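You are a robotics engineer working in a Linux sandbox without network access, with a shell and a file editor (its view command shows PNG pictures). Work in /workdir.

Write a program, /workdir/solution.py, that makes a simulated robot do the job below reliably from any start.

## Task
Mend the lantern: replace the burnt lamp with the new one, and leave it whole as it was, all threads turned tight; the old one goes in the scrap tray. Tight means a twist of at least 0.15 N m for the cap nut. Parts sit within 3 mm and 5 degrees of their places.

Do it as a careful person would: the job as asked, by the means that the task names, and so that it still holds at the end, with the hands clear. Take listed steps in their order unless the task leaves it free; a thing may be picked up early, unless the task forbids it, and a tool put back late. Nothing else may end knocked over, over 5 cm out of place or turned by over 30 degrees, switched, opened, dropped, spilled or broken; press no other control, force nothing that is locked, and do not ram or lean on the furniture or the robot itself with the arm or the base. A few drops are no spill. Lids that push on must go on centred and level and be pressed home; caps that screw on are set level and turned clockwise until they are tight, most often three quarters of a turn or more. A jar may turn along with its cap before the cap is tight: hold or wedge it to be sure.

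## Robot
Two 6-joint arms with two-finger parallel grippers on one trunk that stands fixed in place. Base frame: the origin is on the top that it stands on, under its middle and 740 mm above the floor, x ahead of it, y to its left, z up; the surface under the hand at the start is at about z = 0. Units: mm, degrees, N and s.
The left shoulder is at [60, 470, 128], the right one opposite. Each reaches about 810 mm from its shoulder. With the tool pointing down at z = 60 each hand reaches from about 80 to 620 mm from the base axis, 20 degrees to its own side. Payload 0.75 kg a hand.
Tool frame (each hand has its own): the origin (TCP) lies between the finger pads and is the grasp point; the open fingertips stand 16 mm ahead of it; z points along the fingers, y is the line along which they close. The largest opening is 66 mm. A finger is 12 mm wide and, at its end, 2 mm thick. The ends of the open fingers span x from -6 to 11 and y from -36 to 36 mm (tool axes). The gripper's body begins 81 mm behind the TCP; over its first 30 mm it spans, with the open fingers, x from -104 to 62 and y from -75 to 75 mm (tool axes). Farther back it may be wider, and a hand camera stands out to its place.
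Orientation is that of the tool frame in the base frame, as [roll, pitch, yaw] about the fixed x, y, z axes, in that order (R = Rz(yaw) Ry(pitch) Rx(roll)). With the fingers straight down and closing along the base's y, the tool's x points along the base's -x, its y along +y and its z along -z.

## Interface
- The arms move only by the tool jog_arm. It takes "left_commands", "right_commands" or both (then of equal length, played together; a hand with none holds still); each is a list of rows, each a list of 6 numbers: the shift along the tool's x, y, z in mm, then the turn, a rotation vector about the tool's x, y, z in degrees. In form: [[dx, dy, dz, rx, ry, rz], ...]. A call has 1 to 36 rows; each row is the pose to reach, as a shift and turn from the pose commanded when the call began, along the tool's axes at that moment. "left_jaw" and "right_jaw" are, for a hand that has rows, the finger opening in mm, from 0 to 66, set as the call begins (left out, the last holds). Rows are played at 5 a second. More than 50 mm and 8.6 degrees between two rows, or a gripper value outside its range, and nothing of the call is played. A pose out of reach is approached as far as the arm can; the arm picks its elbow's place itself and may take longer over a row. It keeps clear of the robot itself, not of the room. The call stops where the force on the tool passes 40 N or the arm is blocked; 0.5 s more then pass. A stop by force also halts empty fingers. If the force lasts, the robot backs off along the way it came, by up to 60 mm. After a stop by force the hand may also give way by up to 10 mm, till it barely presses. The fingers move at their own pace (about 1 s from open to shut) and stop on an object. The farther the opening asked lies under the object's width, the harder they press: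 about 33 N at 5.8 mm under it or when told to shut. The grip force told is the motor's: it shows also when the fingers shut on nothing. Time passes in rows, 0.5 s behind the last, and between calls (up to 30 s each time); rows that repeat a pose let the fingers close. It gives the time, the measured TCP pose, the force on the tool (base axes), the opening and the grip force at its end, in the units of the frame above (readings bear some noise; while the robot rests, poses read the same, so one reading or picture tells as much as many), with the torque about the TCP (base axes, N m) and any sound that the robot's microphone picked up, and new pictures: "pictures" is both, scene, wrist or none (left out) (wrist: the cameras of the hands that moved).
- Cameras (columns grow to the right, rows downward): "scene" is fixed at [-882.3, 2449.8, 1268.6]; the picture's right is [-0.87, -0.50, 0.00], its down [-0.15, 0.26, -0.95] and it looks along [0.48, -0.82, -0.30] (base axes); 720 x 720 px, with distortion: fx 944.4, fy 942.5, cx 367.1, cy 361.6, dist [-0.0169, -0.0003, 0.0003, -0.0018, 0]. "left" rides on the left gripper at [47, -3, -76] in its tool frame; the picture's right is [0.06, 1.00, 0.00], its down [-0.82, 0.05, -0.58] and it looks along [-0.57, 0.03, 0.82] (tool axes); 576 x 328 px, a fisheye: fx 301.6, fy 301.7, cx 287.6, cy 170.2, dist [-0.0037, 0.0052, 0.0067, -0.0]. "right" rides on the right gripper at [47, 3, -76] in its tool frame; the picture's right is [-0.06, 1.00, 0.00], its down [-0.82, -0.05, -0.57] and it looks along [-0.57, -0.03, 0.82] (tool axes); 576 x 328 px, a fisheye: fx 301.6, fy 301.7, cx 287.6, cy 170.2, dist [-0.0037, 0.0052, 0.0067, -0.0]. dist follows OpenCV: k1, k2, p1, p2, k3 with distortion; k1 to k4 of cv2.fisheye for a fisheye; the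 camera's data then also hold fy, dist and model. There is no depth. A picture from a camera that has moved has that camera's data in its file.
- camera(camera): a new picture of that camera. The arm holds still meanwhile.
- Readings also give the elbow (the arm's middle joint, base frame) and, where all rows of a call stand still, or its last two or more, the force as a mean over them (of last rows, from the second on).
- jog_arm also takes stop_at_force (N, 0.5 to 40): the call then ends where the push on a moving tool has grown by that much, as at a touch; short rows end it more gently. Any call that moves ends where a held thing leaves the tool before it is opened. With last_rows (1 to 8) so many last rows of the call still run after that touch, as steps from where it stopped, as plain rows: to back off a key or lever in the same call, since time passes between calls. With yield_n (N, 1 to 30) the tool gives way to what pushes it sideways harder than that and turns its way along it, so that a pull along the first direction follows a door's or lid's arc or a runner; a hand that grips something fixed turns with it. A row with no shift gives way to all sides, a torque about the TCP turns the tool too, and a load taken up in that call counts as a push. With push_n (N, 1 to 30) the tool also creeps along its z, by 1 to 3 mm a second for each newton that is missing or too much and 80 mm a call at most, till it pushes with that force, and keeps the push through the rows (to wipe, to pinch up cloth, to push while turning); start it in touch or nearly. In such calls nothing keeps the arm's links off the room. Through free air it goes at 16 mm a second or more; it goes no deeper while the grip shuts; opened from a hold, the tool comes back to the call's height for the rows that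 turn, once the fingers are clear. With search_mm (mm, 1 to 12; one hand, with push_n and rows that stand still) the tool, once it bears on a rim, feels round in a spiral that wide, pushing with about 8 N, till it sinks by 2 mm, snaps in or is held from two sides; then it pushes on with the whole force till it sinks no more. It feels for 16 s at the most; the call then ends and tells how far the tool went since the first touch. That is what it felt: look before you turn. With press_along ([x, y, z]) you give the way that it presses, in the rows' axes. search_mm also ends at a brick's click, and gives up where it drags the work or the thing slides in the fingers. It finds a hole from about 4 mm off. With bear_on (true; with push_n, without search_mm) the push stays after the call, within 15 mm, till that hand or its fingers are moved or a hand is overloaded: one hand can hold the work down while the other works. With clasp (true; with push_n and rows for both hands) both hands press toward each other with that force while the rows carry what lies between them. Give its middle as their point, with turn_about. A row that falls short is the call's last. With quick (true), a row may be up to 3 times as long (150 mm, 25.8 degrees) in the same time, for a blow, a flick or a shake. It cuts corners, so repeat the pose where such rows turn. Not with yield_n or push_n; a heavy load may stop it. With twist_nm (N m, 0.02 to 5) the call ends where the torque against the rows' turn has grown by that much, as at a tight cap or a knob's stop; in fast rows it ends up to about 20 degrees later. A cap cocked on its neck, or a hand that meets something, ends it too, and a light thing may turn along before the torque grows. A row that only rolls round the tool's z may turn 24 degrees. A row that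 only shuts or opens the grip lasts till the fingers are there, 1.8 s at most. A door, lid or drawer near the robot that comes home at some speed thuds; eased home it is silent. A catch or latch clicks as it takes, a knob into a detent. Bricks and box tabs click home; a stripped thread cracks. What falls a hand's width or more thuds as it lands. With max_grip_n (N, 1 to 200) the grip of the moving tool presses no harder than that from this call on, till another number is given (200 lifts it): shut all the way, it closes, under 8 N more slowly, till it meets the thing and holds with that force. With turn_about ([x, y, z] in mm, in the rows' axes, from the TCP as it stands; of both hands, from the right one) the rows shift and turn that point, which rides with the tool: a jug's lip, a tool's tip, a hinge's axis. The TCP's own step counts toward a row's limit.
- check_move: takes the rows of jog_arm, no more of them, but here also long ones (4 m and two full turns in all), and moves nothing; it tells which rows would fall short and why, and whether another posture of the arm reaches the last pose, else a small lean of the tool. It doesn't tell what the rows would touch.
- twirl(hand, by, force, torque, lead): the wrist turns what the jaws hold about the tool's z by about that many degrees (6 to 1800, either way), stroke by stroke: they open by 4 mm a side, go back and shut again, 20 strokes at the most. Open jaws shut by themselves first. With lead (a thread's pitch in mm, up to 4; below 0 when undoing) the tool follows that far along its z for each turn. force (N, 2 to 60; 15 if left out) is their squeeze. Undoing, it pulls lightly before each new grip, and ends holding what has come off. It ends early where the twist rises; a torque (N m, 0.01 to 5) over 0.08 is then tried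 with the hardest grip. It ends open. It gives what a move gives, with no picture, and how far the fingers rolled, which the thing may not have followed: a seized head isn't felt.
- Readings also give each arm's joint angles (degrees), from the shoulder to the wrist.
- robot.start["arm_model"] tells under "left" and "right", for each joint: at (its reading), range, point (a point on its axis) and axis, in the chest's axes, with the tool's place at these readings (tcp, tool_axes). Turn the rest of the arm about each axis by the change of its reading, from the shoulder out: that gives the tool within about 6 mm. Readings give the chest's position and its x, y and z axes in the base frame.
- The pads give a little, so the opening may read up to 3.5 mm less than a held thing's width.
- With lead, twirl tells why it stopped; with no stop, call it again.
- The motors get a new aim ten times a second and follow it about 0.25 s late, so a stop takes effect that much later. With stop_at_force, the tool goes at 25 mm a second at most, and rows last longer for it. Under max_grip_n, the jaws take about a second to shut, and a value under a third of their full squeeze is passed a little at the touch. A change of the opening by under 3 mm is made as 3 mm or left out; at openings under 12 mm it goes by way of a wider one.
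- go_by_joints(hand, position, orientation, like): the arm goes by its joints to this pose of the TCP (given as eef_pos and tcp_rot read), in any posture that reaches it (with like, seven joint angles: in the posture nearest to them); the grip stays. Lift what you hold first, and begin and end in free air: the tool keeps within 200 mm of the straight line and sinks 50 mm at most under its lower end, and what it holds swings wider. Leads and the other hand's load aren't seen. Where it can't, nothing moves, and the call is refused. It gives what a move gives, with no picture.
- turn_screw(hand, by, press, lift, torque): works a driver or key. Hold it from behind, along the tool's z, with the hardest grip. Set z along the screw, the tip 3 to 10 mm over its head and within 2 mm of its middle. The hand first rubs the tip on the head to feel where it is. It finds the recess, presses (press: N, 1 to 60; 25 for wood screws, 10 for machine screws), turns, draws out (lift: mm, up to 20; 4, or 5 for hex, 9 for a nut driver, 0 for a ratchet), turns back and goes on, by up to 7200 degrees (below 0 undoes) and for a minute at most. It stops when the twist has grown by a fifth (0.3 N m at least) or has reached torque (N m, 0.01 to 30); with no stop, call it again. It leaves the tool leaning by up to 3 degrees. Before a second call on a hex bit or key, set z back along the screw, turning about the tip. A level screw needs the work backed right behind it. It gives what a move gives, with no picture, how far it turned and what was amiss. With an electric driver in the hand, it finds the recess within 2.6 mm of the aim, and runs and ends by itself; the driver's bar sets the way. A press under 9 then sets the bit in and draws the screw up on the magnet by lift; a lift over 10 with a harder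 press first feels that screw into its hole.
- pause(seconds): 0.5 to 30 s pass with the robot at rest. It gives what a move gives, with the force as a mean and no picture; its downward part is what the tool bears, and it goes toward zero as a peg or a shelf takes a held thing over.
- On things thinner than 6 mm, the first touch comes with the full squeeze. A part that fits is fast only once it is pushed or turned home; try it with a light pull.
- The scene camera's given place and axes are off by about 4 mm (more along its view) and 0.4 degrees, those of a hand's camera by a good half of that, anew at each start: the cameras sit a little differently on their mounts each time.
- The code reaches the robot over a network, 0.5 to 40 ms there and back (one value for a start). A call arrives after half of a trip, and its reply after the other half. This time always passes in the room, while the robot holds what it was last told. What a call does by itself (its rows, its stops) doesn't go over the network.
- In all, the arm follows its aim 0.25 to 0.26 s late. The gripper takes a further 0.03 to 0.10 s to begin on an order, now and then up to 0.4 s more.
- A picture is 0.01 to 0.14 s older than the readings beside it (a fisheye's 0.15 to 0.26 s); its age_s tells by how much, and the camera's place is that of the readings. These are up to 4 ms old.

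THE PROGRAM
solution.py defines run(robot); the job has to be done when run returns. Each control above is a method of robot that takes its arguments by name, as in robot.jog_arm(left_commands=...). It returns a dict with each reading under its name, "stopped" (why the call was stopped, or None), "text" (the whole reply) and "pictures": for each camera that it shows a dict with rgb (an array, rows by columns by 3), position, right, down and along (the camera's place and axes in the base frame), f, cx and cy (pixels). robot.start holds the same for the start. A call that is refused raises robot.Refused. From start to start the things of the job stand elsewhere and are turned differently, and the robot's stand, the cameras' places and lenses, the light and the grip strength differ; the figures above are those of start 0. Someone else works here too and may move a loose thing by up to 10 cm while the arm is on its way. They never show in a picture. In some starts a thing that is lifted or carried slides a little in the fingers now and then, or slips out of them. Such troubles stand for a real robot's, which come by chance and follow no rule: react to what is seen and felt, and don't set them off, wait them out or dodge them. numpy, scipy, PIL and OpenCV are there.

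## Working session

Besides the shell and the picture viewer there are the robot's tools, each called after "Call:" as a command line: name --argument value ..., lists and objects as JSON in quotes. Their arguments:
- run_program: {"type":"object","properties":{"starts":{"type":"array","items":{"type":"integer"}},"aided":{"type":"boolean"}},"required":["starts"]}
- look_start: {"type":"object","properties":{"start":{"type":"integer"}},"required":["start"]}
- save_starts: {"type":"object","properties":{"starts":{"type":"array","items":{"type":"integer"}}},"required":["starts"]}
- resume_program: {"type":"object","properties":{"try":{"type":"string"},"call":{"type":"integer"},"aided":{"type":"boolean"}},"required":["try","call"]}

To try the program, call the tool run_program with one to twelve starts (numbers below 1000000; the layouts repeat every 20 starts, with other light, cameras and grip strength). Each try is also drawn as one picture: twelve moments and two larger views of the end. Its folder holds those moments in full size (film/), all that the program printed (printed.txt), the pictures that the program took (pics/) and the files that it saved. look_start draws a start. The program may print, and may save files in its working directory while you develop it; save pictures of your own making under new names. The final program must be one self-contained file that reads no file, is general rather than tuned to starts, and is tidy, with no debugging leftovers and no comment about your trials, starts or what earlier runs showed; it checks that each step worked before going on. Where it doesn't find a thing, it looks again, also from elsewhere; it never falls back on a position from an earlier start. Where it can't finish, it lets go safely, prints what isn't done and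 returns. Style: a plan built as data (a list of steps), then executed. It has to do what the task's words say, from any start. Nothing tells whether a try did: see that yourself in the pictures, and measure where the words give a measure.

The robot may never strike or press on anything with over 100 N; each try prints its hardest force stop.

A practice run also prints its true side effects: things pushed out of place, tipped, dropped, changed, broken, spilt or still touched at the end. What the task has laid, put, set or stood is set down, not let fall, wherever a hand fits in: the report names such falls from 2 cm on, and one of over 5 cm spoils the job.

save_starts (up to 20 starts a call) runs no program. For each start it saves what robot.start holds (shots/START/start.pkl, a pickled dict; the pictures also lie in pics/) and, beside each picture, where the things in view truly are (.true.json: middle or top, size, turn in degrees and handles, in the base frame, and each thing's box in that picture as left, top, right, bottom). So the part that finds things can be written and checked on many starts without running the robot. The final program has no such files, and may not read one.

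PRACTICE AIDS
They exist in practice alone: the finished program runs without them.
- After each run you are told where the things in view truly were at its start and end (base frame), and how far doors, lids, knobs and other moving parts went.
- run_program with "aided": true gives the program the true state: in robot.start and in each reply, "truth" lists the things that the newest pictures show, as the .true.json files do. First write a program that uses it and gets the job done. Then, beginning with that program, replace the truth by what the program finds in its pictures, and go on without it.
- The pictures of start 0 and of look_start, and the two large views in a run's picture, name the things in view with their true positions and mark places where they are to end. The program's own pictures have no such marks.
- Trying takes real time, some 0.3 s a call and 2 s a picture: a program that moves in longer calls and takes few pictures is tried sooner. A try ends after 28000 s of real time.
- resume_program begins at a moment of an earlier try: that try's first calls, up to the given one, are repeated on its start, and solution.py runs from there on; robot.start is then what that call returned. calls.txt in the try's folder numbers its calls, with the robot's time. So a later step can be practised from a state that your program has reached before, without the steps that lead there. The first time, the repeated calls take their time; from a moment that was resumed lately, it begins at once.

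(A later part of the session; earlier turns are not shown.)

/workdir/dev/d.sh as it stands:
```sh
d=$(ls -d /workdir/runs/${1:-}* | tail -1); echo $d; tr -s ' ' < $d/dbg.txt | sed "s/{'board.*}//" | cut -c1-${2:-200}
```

```bash
cd /workdir && sh dev/d.sh 020 300 | sed "s/ lag \[.* \([-0-9.][-0-9.]*\) *\]/ lag \1/; s/ t [0-9.]* tool//; s/, ('cap nut', \[28[^)]*)//; s/'cap nut', //; s/'lantern base', //" | awk '/truth/{sub(/^#[0-9]+ truth/,""); print; next}{printf "%s",$0}'
```

```text
/workdir/runs/020_start4#642 turn 0 [ -0.7 48.47 138.6 0.18 -0.25 -52.81] F [1.6, -1.9, -0.3] T [0.1, 0.15, 0.05] w 19.4 29.9 lag -0.67 [([290.0, 158.0, 126.0], 59.0, 0), ([290.0, 110.0, 70.0], -90.0, 0)]
#644 turn -60 [ -0.8 48.37 138.5 0.21 -0.25 -113.02] F [0.9, 0.3, -0.3] T [-0.1, -0.16, 0.02] w 19.4 29.9 lag -0.49 [([290.0, 158.0, 126.0], -1.0, 0), ([290.0, 110.0, 70.0], -90.0, 0)]
#646 turn -100 [ -0.7 48.26 138.31 0.2 -0.32 -152.81] F [-0.7, 0.6, -2.4] T [-0.27, -0.18, 0.05] w 19.4 30.1 lag -0.76 [([289.0, 158.0, 126.0], -41.0, 0), ([290.0, 110.0, 70.0], -90.0, 0)]
#648 turn -115 [ -0.61 48.27 138.3 0.34 -0.22 -168.1 ] F [0.0, -0.7, -0.4] T [0.1, -0.12, 0.02] w 19.4 29.7 lag -0.33 [([289.0, 158.0, 126.0], -56.0, 0), ([290.0, 110.0, 70.0], -90.0, 0)]
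#650 turn -120 [ -0.71 48.27 138.3 0.29 -0.26 -172.9 ] F [-1.5, 1.5, -3.7] T [-0.34, -0.04, 0.07] w 19.4 30.3 lag -0.59 [([289.0, 158.0, 126.0], -61.0, 0), ([290.0, 110.0, 70.0], -90.0, 0)]
#652 turn -125 [ -0.71 48.27 138.3 0.36 -0.3 -178. ] F [-2.1, 2.0, -3.8] T [-0.16, -0.24, 0.1] w 19.4 30.3 lag -0.47 [([289.0, 158.0, 126.0], -66.0, 0), ([290.0, 110.0, 70.0], -90.0, 0)]
#654 turn -130 [ -0.7 48.37 138.31 0.32 -0.34 177. ] F [-1.6, 1.7, -3.2] T [-0.19, -0.19, 0.09] w 19.4 30.0 lag -0.51 [([289.0, 158.0, 126.0], -71.0, 0), ([290.0, 110.0, 70.0], -90.0, 0)]
#656 turn -135 [ -0.7 48.37 138.31 0.29 -0.35 172.5 ] F [0.8, -0.8, -1.3] T [-0.17, 0.03, 0.15] w 19.4 30.2 lag -1.03 [([289.0, 158.0, 126.0], -75.0, 0), ([290.0, 110.0, 70.0], -90.0, 0)]
#658 turn -140 [ -0.7 48.36 138.31 0.26 -0.36 167.6 ] F [-0.9, 0.7, -0.8] T [-0.12, 0.1, 0.18] w 19.4 30.0 lag -1.15 [([289.0, 158.0, 126.0], -80.0, 0), ([290.0, 110.0, 70.0], -90.0, 0)]
#660 turn -145 [ -0.61 48.38 138.29 0.51 -0.24 162.61] F [0.4, -1.6, 0.6] T [0.05, 0.01, 0.17] w 19.4 29.6 lag -0.94 [([289.0, 158.0, 126.0], -85.0, 0), ([290.0, 110.0, 70.0], -90.0, 0)]
#662 turn -150 [ -0.71 48.37 138.3 0.38 -0.3 157.91] F [-1.4, 1.1, 0.5] T [-0.23, -0.04, 0.25] w 19.4 29.9 lag -1.35 [([289.0, 158.0, 126.0], -89.0, 0), ([290.0, 110.0, 70.0], -90.0, 0)]
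#664 turn -155 [ -0.71 48.47 138.3 0.39 -0.3 153.31] F [1.3, -2.9, 0.2] T [0.08, 0.15, 0.24] w 19.4 30.4 lag -1.74 [([289.0, 158.0, 126.0], -93.0, 0), ([290.0, 110.0, 70.0], -90.0, 0)]
#666 turn -160 [ -0.6 48.47 138.31 0.28 -0.33 148.5 ] F [2.1, -3.1, 2.4] T [0.12, 0.17, 0.28] w 19.4 29.8 lag -2.01 [([289.0, 158.0, 126.0], -97.0, 0), ([290.0, 110.0, 70.0], -90.0, 0)]
#668 turn -165 [ -0.6 48.47 138.3 0.39 -0.37 144.11] F [-2.3, 1.1, -5.7] T [-0.23, -0.05, 0.38] w 19.6 29.7 lag -2.55 [([289.0, 158.0, 126.0], -100.0, 0), ([290.0, 110.0, 70.0], -90.0, 0)]
#670 turn -170 [ -0.51 48.47 138.3 0.36 -0.3 139.2 ] F [1.9, -4.5, -0.2] T [0.15, 0.18, 0.4] w 19.6 29.7 lag -2.63 [([289.0, 158.0, 126.0], -104.0, 0), ([290.0, 110.0, 70.0], -90.0, 0)]
#676 look 0 regrip [ 0.12 -0.04 -0.14 0.02 0.07 0.01] #677 turn 98 [ -0.81 48.06 138.52 0.18 -0.31 46.69] F [-0.7, 0.0, -0.1] T [-0.11, 0.07, 0.26] w 19.8 30.1 lag -2.24 [([289.0, 158.0, 126.0], -104.0, 0), ([290.0, 110.0, 70.0], -90.0, 0)]
#679 turn 96 [ -1.01 47.86 138.52 0.19 -0.34 45.29] F [-2.5, 1.1, 0.2] T [-0.13, -0.04, 0.4] w 19.9 30.0 lag -2.89 [([289.0, 158.0, 126.0], -104.0, 0), ([290.0, 110.0, 70.0], -90.0, 0)]
#681 turn 94 [ -1.41 47.86 138.52 0.15 -0.32 42.89] F [-1.9, 0.5, -1.3] T [-0.19, -0.12, 0.36] w 20.1 29.9 lag -2.55 [([290.0, 158.0, 126.0], -104.0, 0), ([290.0, 110.0, 70.0], -90.0, 0)]
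#683 turn 92 [ -1.81 47.67 138.51 0.26 -0.32 40.39] F [0.1, -2.1, 0.0] T [-0.14, -0.13, 0.36] w 20.3 29.6 lag -2.05 [([290.0, 158.0, 126.0], -105.0, 0), ([290.0, 110.0, 70.0], -90.0, 0)]
#685 turn 90 [ -1.91 47.26 138.61 0.22 -0.3 38.29] F [0.1, -1.8, 2.7] T [-0.11, -0.03, 0.33] w 20.3 29.9 lag -2.01 [([290.0, 158.0, 126.0], -105.0, 0), ([290.0, 110.0, 70.0], -90.0, 0)]
#687 turn 88 [ -2.2 47.16 138.61 0.24 -0.34 36.39] F [0.0, -0.9, -0.6] T [-0.12, -0.15, 0.3] w 20.5 29.9 lag -2.16 [([290.0, 158.0, 126.0], -105.0, 0), ([290.0, 110.0, 70.0], -90.0, 0)]
#689 turn 86 [ -2.5 46.96 138.52 0.21 -0.31 34.19] F [-1.0, -0.8, -0.6] T [-0.15, -0.16, 0.23] w 20.5 30.3 lag -2.02 [([290.0, 158.0, 126.0], -105.0, 0), ([290.0, 110.0, 70.0], -90.0, 0)]
#691 turn 84 [ -3. 46.86 138.52 0.24 -0.38 31.59] F [-2.0, -0.8, -0.3] T [-0.18, -0.12, 0.18] w 20.3 30.2 lag -1.5 [([290.0, 158.0, 126.0], -105.0, 0), ([290.0, 110.0, 70.0], -90.0, 0)]
#693 turn 82 [ -3.79 46.87 138.62 0.27 -0.45 28.79] F [-0.5, -1.2, 0.4] T [-0.16, -0.09, 0.12] w 20.1 29.6 lag -0.8 [([290.0, 158.0, 126.0], -105.0, 0), ([290.0, 110.0, 70.0], -90.0, 0)]
#695 turn 80 [ -4.19 46.77 138.51 0.39 -0.47 26.29] F [0.9, -4.3, 4.3] T [0.19, 0.05, 0.04] w 19.8 30.2 lag -0.3 [([290.0, 158.0, 126.0], -105.0, 0), ([290.0, 110.0, 70.0], -90.0, 0)]
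#697 turn 78 [ -4.39 46.87 138.51 0.36 -0.42 24.89] F [-1.0, -2.2, 4.3] T [0.02, -0.03, 0.08] w 19.8 30.3 lag -0.91 [([290.0, 158.0, 126.0], -105.0, 0), ([290.0, 110.0, 70.0], -90.0, 0)]
#699 turn 72 [ -5.68 47.1 138.39 0.7 -0.5 18.79] F [-3.0, 0.4, 3.6] T [-0.07, -0.14, 0.12] w 19.2 29.8 lag -0.76 [([290.0, 158.0, 126.0], -105.0, 0), ([290.0, 110.0, 70.0], -90.0, 0)]
#701 turn 66 [ -6.68 47.11 138.47 0.91 -0.53 13.5 ] F [-5.8, 3.8, 0.8] T [-0.15, -0.17, 0.19] w 18.8 29.5 lag -1.46 [([290.0, 158.0, 126.0], -105.0, 0), ([290.0, 110.0, 70.0], -90.0, 0)]
#703 turn 60 [ -7.37 47.52 138.38 0.94 -0.66 7.3 ] F [-1.5, -0.4, 6.4] T [0.11, 0.18, 0.18] w 18.4 30.0 lag -1.36 [([290.0, 158.0, 126.0], -105.0, 0), ([290.0, 110.0, 70.0], -90.0, 0)]
#705 turn 54 [ -7.76 48.02 138.28 0.97 -0.79 1.5 ] F [-4.8, 3.6, 6.3] T [0.0, -0.01, 0.16] w 17.9 29.9 lag -1.6 [([291.0, 158.0, 126.0], -106.0, 0), ([290.0, 110.0, 70.0], -90.0, 0)]
#707 turn 48 [ -8.63 49.13 138.3 1.06 -1.27 -5.6 ] F [-6.5, 7.8, 5.0] T [-0.11, -0.02, 0.04] w 16.5 29.5 lag -0.67 [([291.0, 158.0, 126.0], -106.0, 0), ([290.0, 110.0, 70.0], -90.0, 0)]
#709 turn 42 [ -9.32 50.25 138.48 1.36 -1.36 -11.3 ] F [-7.7, 5.2, 7.3] T [0.09, -0.06, 0.12] w 15.4 30.3 lag -0.82 [([291.0, 158.0, 126.0], -105.0, 0), ([290.0, 110.0, 70.0], -90.0, 0)]
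#711 turn 36 [ -9.71 51.16 138.49 1.44 -1.54 -16.8 ] F [-7.8, 6.5, 8.2] T [0.15, 0.15, 0.24] w 14.6 30.3 lag -1.32 [([291.0, 158.0, 126.0], -105.0, 0), ([291.0, 110.0, 70.0], -90.0, 0)]
#713 turn 30 [ -9.71 52.16 138.79 1.31 -1.44 -22.39] F [-8.2, 8.2, 8.8] T [0.14, 0.15, 0.28] w 14.1 29.8 lag -1.68 [([291.0, 158.0, 126.0], -105.0, 0), ([291.0, 110.0, 70.0], -90.0, 0)]
#715 turn 24 [ -9.77 55.18 138.91 1.46 -1.99 -29.49] F [-14.3, 17.1, 11.1] T [-0.19, -0.17, 0.07] w 7.8 29.8 lag -0.49 [([293.0, 157.0, 127.0], -105.0, 1), ([292.0, 109.0, 72.0], -90.0, 1)]
```

```bash
cd /workdir && ls -la . dev runs && wc -l dev/*.py
```

```text
.:
total 84
drwxr-xr-x  8 agent agent  4096 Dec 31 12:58 .
drwxr-xr-x 22 root  root   4096 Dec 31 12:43 ..
drwxr-xr-x  2 agent agent  4096 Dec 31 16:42 dev
drwxr-xr-x  2 agent agent  4096 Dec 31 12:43 pics
drwxr-xr-x 24 agent agent  4096 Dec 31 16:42 runs
drwxr-xr-x 22 agent agent  4096 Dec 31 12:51 shots
-rw-r--r--  1 agent agent 42130 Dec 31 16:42 solution.py
drwxr-xr-x  3 agent agent  4096 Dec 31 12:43 start0
drwxr-xr-x  2 agent agent  4096 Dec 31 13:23 tmp

dev:
total 168
drwxr-xr-x 2 agent agent  4096 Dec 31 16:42 .
drwxr-xr-x 8 agent agent  4096 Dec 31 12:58 ..
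-rw-r--r-- 1 agent agent  4924 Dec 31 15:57 ba.py
-rw-r--r-- 1 agent agent   119 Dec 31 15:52 d.sh
-rw-r--r-- 1 agent agent   792 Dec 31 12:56 e1.py
-rw-r--r-- 1 agent agent   593 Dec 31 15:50 e10.py
-rw-r--r-- 1 agent agent  2841 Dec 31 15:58 e11.py
-rw-r--r-- 1 agent agent  2082 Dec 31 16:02 e12.py
-rw-r--r-- 1 agent agent  1765 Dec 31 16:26 e13.py
-rw-r--r-- 1 agent agent   668 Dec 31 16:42 e14.py
-rw-r--r-- 1 agent agent  1140 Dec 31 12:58 e2.py
-rw-r--r-- 1 agent agent  1596 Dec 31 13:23 e3.py
-rw-r--r-- 1 agent agent   511 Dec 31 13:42 e4.py
-rw-r--r-- 1 agent agent  1236 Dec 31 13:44 e5.py
-rw-r--r-- 1 agent agent  1001 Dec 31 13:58 e6.py
-rw-r--r-- 1 agent agent  1779 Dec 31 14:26 e7.py
-rw-r--r-- 1 agent agent  2183 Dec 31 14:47 e8.py
-rw-r--r-- 1 agent agent   322 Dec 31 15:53 e9.py
-rw-r--r-- 1 agent agent  2411 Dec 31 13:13 g1.py
-rw-r--r-- 1 agent agent   834 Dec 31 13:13 g2.py
-rw-r--r-- 1 agent agent  2600 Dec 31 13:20 g3.py
-rw-r--r-- 1 agent agent  2574 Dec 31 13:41 g4.py
-rw-r--r-- 1 agent agent  3012 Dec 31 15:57 g5.py
-rw-r--r-- 1 agent agent  1205 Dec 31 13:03 kin.py
-rw-r--r-- 1 agent agent  1827 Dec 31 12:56 lib0.py
-rw-r--r-- 1 agent agent   122 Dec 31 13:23 mk.sh
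-rw-r--r-- 1 agent agent   787 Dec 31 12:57 mont.py
-rw-r--r-- 1 agent agent  1140 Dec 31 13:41 off.py
-rw-r--r-- 1 agent agent  7415 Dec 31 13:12 p1_geom.py
-rw-r--r-- 1 agent agent  7642 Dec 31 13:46 p2_view.py
-rw-r--r-- 1 agent agent 11742 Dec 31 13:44 p3_arm.py
-rw-r--r-- 1 agent agent  4196 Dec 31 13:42 p4_eye.py
-rw-r--r-- 1 agent agent  4966 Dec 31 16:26 x_act.py
-rw-r--r-- 1 agent agent  3455 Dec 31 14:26 x_dbg.py
-rw-r--r-- 1 agent agent  2046 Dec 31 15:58 x_model.py

runs:
total 96
drwxr-xr-x 24 agent agent 4096 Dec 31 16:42 .
drwxr-xr-x  8 agent agent 4096 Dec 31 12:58 ..
drwxr-xr-x  4 agent agent 4096 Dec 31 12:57 002_start4
drwxr-xr-x  4 agent agent 4096 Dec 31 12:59 003_start2
drwxr-xr-x  4 agent agent 4096 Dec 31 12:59 003_start3
drwxr-xr-x  4 agent agent 4096 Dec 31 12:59 003_start4
drwxr-xr-x  4 agent agent 4096 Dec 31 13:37 004_start4
drwxr-xr-x  4 agent agent 4096 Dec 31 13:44 005_start2
drwxr-xr-x  4 agent agent 4096 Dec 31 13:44 005_start4
drwxr-xr-x  4 agent agent 4096 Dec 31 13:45 006_start4
drwxr-xr-x  4 agent agent 4096 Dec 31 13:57 007_start4
drwxr-xr-x  4 agent agent 4096 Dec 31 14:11 008_start4
drwxr-xr-x  4 agent agent 4096 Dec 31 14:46 009_start4
drwxr-xr-x  4 agent agent 4096 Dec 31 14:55 010_start4
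drwxr-xr-x  4 agent agent 4096 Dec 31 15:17 011_start4
drwxr-xr-x  4 agent agent 4096 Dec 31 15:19 012_start4
drwxr-xr-x  4 agent agent 4096 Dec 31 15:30 013_start4
drwxr-xr-x  4 agent agent 4096 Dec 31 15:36 014_start4
drwxr-xr-x  4 agent agent 4096 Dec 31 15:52 015_start4
drwxr-xr-x  4 agent agent 4096 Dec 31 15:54 016_start4
drwxr-xr-x  4 agent agent 4096 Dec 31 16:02 017_start4
drwxr-xr-x  4 agent agent 4096 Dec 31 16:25 018_start4
drwxr-xr-x  4 agent agent 4096 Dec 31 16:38 019_start4
drwxr-xr-x  4 agent agent 4096 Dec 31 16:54 020_start4
   75 dev/ba.py
   16 dev/e1.py
    9 dev/e10.py
   28 dev/e11.py
   19 dev/e12.py
   20 dev/e13.py
   10 dev/e14.py
   20 dev/e2.py
   24 dev/e3.py
    9 dev/e4.py
   15 dev/e5.py
   16 dev/e6.py
   23 dev/e7.py
   24 dev/e8.py
    5 dev/e9.py
   34 dev/g1.py
   18 dev/g2.py
   41 dev/g3.py
   42 dev/g4.py
   30 dev/g5.py
   27 dev/kin.py
   36 dev/lib0.py
   14 dev/mont.py
   18 dev/off.py
  184 dev/p1_geom.py
  138 dev/p2_view.py
  245 dev/p3_arm.py
   70 dev/p4_eye.py
   69 dev/x_act.py
   51 dev/x_dbg.py
   27 dev/x_model.py
 1357 total
```

```bash
cd /workdir && cat dev/p1_geom.py dev/p2_view.py
```

```text
"""Mend the lantern: take it apart, change the lamp and build it up again."""
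import cv2
import numpy as np
from scipy.spatial import ConvexHull
from scipy.spatial.transform import Rotation

# ---------------------------------------------------------------- poses (4 x 4; mm, degrees)

UP = np.array([0.0, 0.0, 1.0])


def pose(shift=(0, 0, 0), turn=(0, 0, 0)):
    matrix = np.eye(4)
    matrix[:3, :3] = cv2.Rodrigues(np.radians(np.asarray(turn, float)))[0]
    matrix[:3, 3] = shift
    return matrix


def turn_of(matrix):
    return Rotation.from_matrix(matrix[:3, :3]).as_rotvec(degrees=True)


def inverse(matrix):
    result = np.eye(4)
    result[:3, :3] = matrix[:3, :3].T
    result[:3, 3] = -matrix[:3, :3].T @ matrix[:3, 3]
    return result


def step_between(first, second):
    """Shift and turn, in the axes of the first pose, that lead to the second."""
    step = inverse(first) @ second
    return np.r_[step[:3, 3], turn_of(step)]


def stepped(matrix, step):
    return matrix @ pose(step[:3], step[3:])


def carry(matrix, points):
    return np.asarray(points, float) @ matrix[:3, :3].T + matrix[:3, 3]


def upright(x=0.0, y=0.0, z=0.0, yaw=0.0):
    return pose((x, y, z), (0, 0, yaw))


def raised(matrix, height):
    return upright(z=height) @ matrix


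def yaw_of(matrix):
    return np.degrees(np.arctan2(matrix[1, 0] - matrix[0, 1], matrix[0, 0] + matrix[1, 1]))


def tilt_of(matrix):
    return np.degrees(np.arccos(np.clip(matrix[2, 2], -1, 1)))


def wrapped(angle, period=360.0):
    return (angle + period / 2) % period - period / 2


def length(vectors):
    return np.linalg.norm(vectors, axis=-1)


def unit(vectors):
    return vectors / np.maximum(length(vectors), 1e-12)[..., None]


# ---------------------------------------------------------------- shapes


class Turned:
    """A shape round an upright axis; its profile lists (radius, height)."""

    def __init__(self, paint, profile, at=(0, 0), soft=()):
        self.paint, self.profile = paint, np.array(profile, float)
        self.centre = np.array([*at, 0.0])
        points, tangents = [np.zeros((0, 3))], [np.zeros((0, 3))]
        for index, (radius, height) in enumerate(self.profile):
            if radius > 0 and index not in soft:
                count = 24 if radius < 5.3 else 48 if radius < 17.3 else 96 if radius < 41 else 192
                angle = np.arange(count) * 2 * np.pi / count
                x, y = radius * np.cos(angle), radius * np.sin(angle)
                points.append(np.c_[x, y, np.full(count, height)] + self.centre)
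                tangents.append(np.c_[-y, x, np.zeros(count)] * 2 * np.pi / count)
        self.points, self.tangents = np.vstack(points), np.vstack(tangents)

    def edges(self, eye):
        """Points on the creases and on the outline, each with the step to its neighbour."""
        eye = eye - self.centre
        distance, bearing = max(np.hypot(*eye[:2]), 1e-6), np.arctan2(eye[1], eye[0])
        points, tangents = [self.points], [self.tangents]
        for (r0, z0), (r1, z1) in zip(self.profile, self.profile[1:]):
            if abs(z1 - z0) < max(2.6, 0.7 * abs(r1 - r0)):
                continue
            cosine = (r0 + (r1 - r0) * (eye[2] - z0) / (z1 - z0)) / distance
            count = 6 if abs(z1 - z0) < 23.3 else 24
            for side in (-1, 1):
                angle = bearing + side * np.arccos(np.clip(cosine, -1, 1))
                out = np.array([np.cos(angle), np.sin(angle), 0])
                step = ((r1 - r0) * out + (z1 - z0) * UP) / count
                start = self.centre + r0 * out + z0 * UP
                points.append(start + np.outer(np.arange(count) + 0.5, step))
                tangents.append(np.tile(step * (abs(cosine) < 1), (count, 1)))
        return np.vstack(points), np.vstack(tangents)

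    def hit(self, eye, rays):
        """How far each ray runs till it meets the shape, and the face that it meets."""
        eye = eye - self.centre
        (r0, z0), (r1, z1) = self.profile[:-1].T, self.profile[1:].T
        dr, dz = r1 - r0, z1 - z0
        flat = (rays[:, :2] ** 2).sum(1)[:, None]
        mixed, rise = (rays[:, :2] @ eye[:2])[:, None], rays[:, 2:]
        offset = r0 * dz + dr * (eye[2] - z0)
        a = flat * dz ** 2 - (dr * rise) ** 2
        b = mixed * dz ** 2 - offset * dr * rise
        c = eye[:2] @ eye[:2] * dz ** 2 - offset ** 2
        nearest = np.full(a.shape, np.inf)
        with np.errstate(invalid="ignore", divide="ignore"):
            root = np.sqrt(np.where(np.abs(dz) < 0.01, 0, b * b - a * c))
            for run in ((-b - root) / a, (-b + root) / a):
                radius = np.sqrt(flat * run ** 2 + 2 * mixed * run + eye[:2] @ eye[:2]) - r0
                height = eye[2] + rise * run - z0
                share = (radius * dr + height * dz) / (dr ** 2 + dz ** 2)
                on_face = np.abs(radius * dz - height * dr) < 0.05 * np.hypot(dr, dz)
                good = on_face & (share >= 0) & (share <= 1) & (run > 0) & (run < nearest)
                nearest[good] = run[good]
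        return nearest.min(1), nearest.argmin(1)


class Block:
    """A box with its sides along the axes."""

    def __init__(self, paint, xs, ys, zs, spacing=3.0):
        self.paint = paint
        self.low, self.high = np.sort(np.array([xs, ys, zs], float), 1).T
        points, tangents = [], []
        for axis, size in enumerate(self.high - self.low):
            count = max(1, int(size / spacing + 0.37))
            step = np.eye(3)[axis] * size / count
            for sides in ((0, 0), (0, 1), (1, 0), (1, 1)):
                start = np.where(np.insert(sides, axis, 0), self.high, self.low)
                points.append(start + np.outer(np.arange(count) + 0.5, step))
                tangents.append(np.tile(step, (count, 1)))
        self.points, self.tangents = np.vstack(points), np.vstack(tangents)

    def edges(self, eye):
        return self.points, self.tangents

    def hit(self, eye, rays):
        with np.errstate(invalid="ignore", divide="ignore"):
            first, second = (self.low - eye) / rays, (self.high - eye) / rays
        enter, leave = np.minimum(first, second), np.maximum(first, second).min(1)
        run = enter.max(1)
        return np.where((run < leave) & (run > 0), run, np.inf), enter.argmax(1)


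class Body:
    """A rigid thing: its shapes and the pose where it is believed to be."""

    def __init__(self, name, shapes, place=None):
        self.name, self.shapes, self.place = name, shapes, place

    def edges(self, eye):
        found = [shape.edges(carry(inverse(self.place), eye)) for shape in self.shapes]
        return np.vstack([f[0] for f in found]), np.vstack([f[1] for f in found])


def cast(bodies, eye, rays):
    """For each ray: its run to the first surface, that surface's paint, face and body."""
    nearest = np.full(len(rays), np.inf)
    paint, face, owner = (np.full(len(rays), -1) for _ in range(3))
    for number, body in enumerate(bodies):
        local_eye, local_rays = carry(inverse(body.place), eye), rays @ body.place[:3, :3]
        for index, shape in enumerate(body.shapes):
            run, which = shape.hit(local_eye, local_rays)
            closer = run < nearest
            nearest[closer], paint[closer], owner[closer] = run[closer], shape.paint, number
            face[closer] = (number * 100 + index) * 100 + which[closer]
    return nearest, paint, face, owner


# ---------------------------------------------------------------- pictures

GREY, WOOD, GREEN, BRASS, RED, WHITE, STEEL, DARK = range(8)
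FINGER_HULL = np.array([(-1.5, 0, 16.4), (8.3, 0, 16.4), (8.3, 2.2, 16.4), (-29, 7, -60), (-29, 30, -60),
                        (17, 21, -28), (17, 55, -45), (10, 55, -75), (10, 7, -75)])
FINGER_LINES = np.array([[(-1.5, -0.07, 16.35), (-14.4, 3.45, -20)], [(-1.5, -0.07, 16.35), (8.26, -0.07, 16.35)],
                         [(8.26, 2.2, 16.35), (15.7, 17.4, -20)]])


def ramp(value, zero, one):
    return np.clip((value - zero) / (one - zero), 0, 1)


def sample(image, pixels):
    pixels = pixels.astype(np.float32)
    return cv2.remap(image, pixels[..., 0], pixels[..., 1], cv2.INTER_LINEAR)


class View:
    """A picture of a hand's camera, with the pose that it is believed to be taken from."""

    def __init__(self, picture, place):
        self.place = place
        self.focal = np.array([picture["f"], picture["fy"]])
        self.middle = np.array([picture["cx"], picture["cy"]])
        self.lens = np.r_[np.asarray(picture["dist"], float)[::-1], 1.0]
        self.rgb = picture["rgb"].astype(np.float32)
        self.free = np.zeros(self.rgb.shape[:2], np.float32)
        self.free[3:-3, 3:-3] = 1
        self.paints = self.sort_colours()

    def sort_colours(self):
        """How well each pixel suits each paint; the last layer suits anything."""
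        smooth = cv2.GaussianBlur(self.rgb, (0, 0), 0.8)
        logs, bright = np.log(smooth + 6), smooth.mean(2)
        red, blue = logs[..., 0] - logs[..., 1], logs[..., 2] - logs[..., 1]
        plain = (np.hypot(red, blue) < 0.2) & (bright > 80) & (bright < 240)
        if plain.sum() > 2000:
            red, blue = red - np.median(red[plain]), blue - np.median(blue[plain])
        neutral = ramp(np.hypot(red, blue), 0.24, 0.12)
        layers = {
            GREY: neutral * ramp(bright, 45, 75),
            WOOD: ramp(red, 0.03, 0.1) * ramp(blue, -0.12, -0.22) * ramp(red, 0.7, 0.5),
            GREEN: ramp(red, -0.08, -0.22) * ramp(blue, -0.62, -0.42),
            BRASS: ramp(blue + np.maximum(1.6 * red, -0.3 * red), -0.25, -0.45),
            RED: ramp(red + 0.5 * blue, 0.3, 0.55),
            WHITE: ramp(np.hypot(red, blue + 0.05), 0.4, 0.2) * ramp(bright, 70, 110),
            STEEL: ramp(np.hypot(red, blue), 0.45, 0.25),
            DARK: ramp(np.hypot(red, blue), 0.4, 0.25) * ramp(bright, 100, 70),
        }
        return np.stack([layers[paint] for paint in sorted(layers)] + [np.ones_like(bright)])

    def lens_pixels(self, points):
        radius = np.maximum(length(points[..., :2]), 1e-9)
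        angle = np.arctan2(radius, points[..., 2])
        bent = angle * np.polyval(self.lens, np.minimum(angle, 1.3) ** 2)
        return points[..., :2] * (bent / radius)[..., None] * self.focal + self.middle

    def pixels(self, points):
        return self.lens_pixels(carry(inverse(self.place), points))

    def rays(self, pixels):
        flat = (np.asarray(pixels, float) - self.middle) / self.focal
        angle = bent = length(flat)
        for _ in range(5):
            angle = bent / np.polyval(self.lens, angle ** 2)
        local = np.concatenate([unit(flat) * np.sin(angle)[..., None], np.cos(angle)[..., None]], -1)
        return local @ self.place[:3, :3].T

    def on_level(self, pixels, height):
        """Where the rays of these pixels meet a level plane."""
        rays, eye = self.rays(pixels), self.place[:3, 3]
        return eye + rays * (height - eye[2]) / np.minimum(rays[..., 2:], -1e-3)

    def shows(self, pixels):
        return sample(self.free, np.atleast_2d(pixels)[None])[0] > 0.99

    def hide_fingers(self, mount, opening, margin):
        """Leave out the pixels that the fingers cover."""
        hidden = np.zeros(self.free.shape, np.uint8)
        shares = np.linspace(0, 1, 9)[:, None, None]
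        for side in (-1, 1):
            corners = carry(inverse(mount), (FINGER_HULL + (0, opening / 2, 0)) * (1, side, 1))
            for facet in corners[ConvexHull(corners).simplices]:
                rim = (facet * (1 - shares) + np.roll(facet, -1, 0) * shares).transpose(1, 0, 2)
                cv2.fillPoly(hidden, [self.lens_pixels(rim.reshape(-1, 3)).astype(np.int32)], 1)
        self.free *= 1 - cv2.dilate(hidden, np.ones((2 * margin + 1,) * 2, np.uint8))

    def outline(self, body, bodies):
        """The body's edge points that are in sight, with the paint on either side of each."""
        eye = self.place[:3, 3]
        points, tangents = body.edges(eye)
        pixels = self.pixels(carry(body.place, points))
        along = (self.pixels(carry(body.place, points + 0.01 * tangents)) - pixels) * 100
        keep = self.shows(pixels) & (length(along) > 0.3)
        points, pixels, along = points[keep], pixels[keep], along[keep]
        normals = unit(along)[:, ::-1] * (1, -1)
        beside = pixels + np.array([-0.05, 0.05, -2.2, 2.2])[:, None, None] * normals
        run, paint, face, _ = (v.reshape(4, -1) for v in cast(bodies, eye, self.rays(beside).reshape(-1, 3)))
        distance = length(carry(body.place, points) - eye)
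        own = (np.abs(run[:2] - distance).min(0) < 3.0) & (face[0] != face[1])
        alone = np.where(paint[0] != paint[1], (paint[:2] == paint[2:]).all(0), (face[:2] == face[2:]).all(0))
        keep = own & alone
        return points[keep], normals[keep], paint[:2, keep], np.minimum(length(along[keep]) / 4, 1)

    def match(self, points, normals, paints, reach):
        """For each point, the pixel on its normal where the picture has a suitable edge."""
        pixels = self.pixels(points)
        steps = np.arange(-reach - 3.0, reach + 3.1, 0.5)
        line = pixels[:, None] + steps[:, None] * normals[:, None]
        aside = normals[:, None, ::-1] * (1, -1)
        colours = sum(sample(self.rgb, line + k * aside) for k in (-1.5, -0.5, 0.5, 1.5)) / 4
        slope = length(colours[:, 8:-4] + colours[:, 7:-5] - colours[:, 5:-7] - colours[:, 4:-8]) / 3
        columns = np.clip(np.rint(line[..., 0]).astype(int), 0, self.free.shape[1] - 1)
        rows = np.clip(np.rint(line[..., 1]).astype(int), 0, self.free.shape[0] - 1)
        before, after = (self.paints[side[:, None], rows, columns] * self.free[rows, columns] for side in paints)
        suits = np.maximum(before[:, 1:-11], before[:, 3:-9]) * np.maximum(after[:, 11:-1], after[:, 9:-3])
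        steps = steps[6:-6]
        peaks = np.zeros(slope.shape, bool)
        peaks[:, 1:-1] = (slope[:, 1:-1] >= slope[:, :-2]) & (slope[:, 1:-1] > slope[:, 2:])
        quality = peaks * suits * ramp(slope, 3, 12)
        best = (quality * np.sqrt(slope) * np.exp(-0.5 * (steps / reach) ** 2)).argmax(1)
        best, index = np.clip(best, 1, len(steps) - 2), np.arange(len(pixels))
        left, peak, right = (slope[index, best + k] for k in (-1, 0, 1))
        shift = steps[best] + 0.25 * np.clip((right - left) / np.maximum(2 * peak - left - right, 1e-6), -1, 1)
        return pixels + shift[:, None] * normals, quality[index, best]

    def misfit(self, body, points, normals, found):
        """Pixel errors, and their slopes against a step of the camera and one of the body."""
        relative = inverse(self.place) @ body.place
        seen = carry(relative, points)
        pixels = self.lens_pixels(seen)
        slope = ((self.lens_pixels(seen + 0.01 * np.eye(3)[:, None]) - pixels) * normals).sum(2).T * 100
        own = slope @ relative[:3, :3]
        return (((found - pixels) * normals).sum(1), -np.c_[slope, np.radians(np.cross(seen, slope))],
                np.c_[own, np.radians(np.cross(points, own))])
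```

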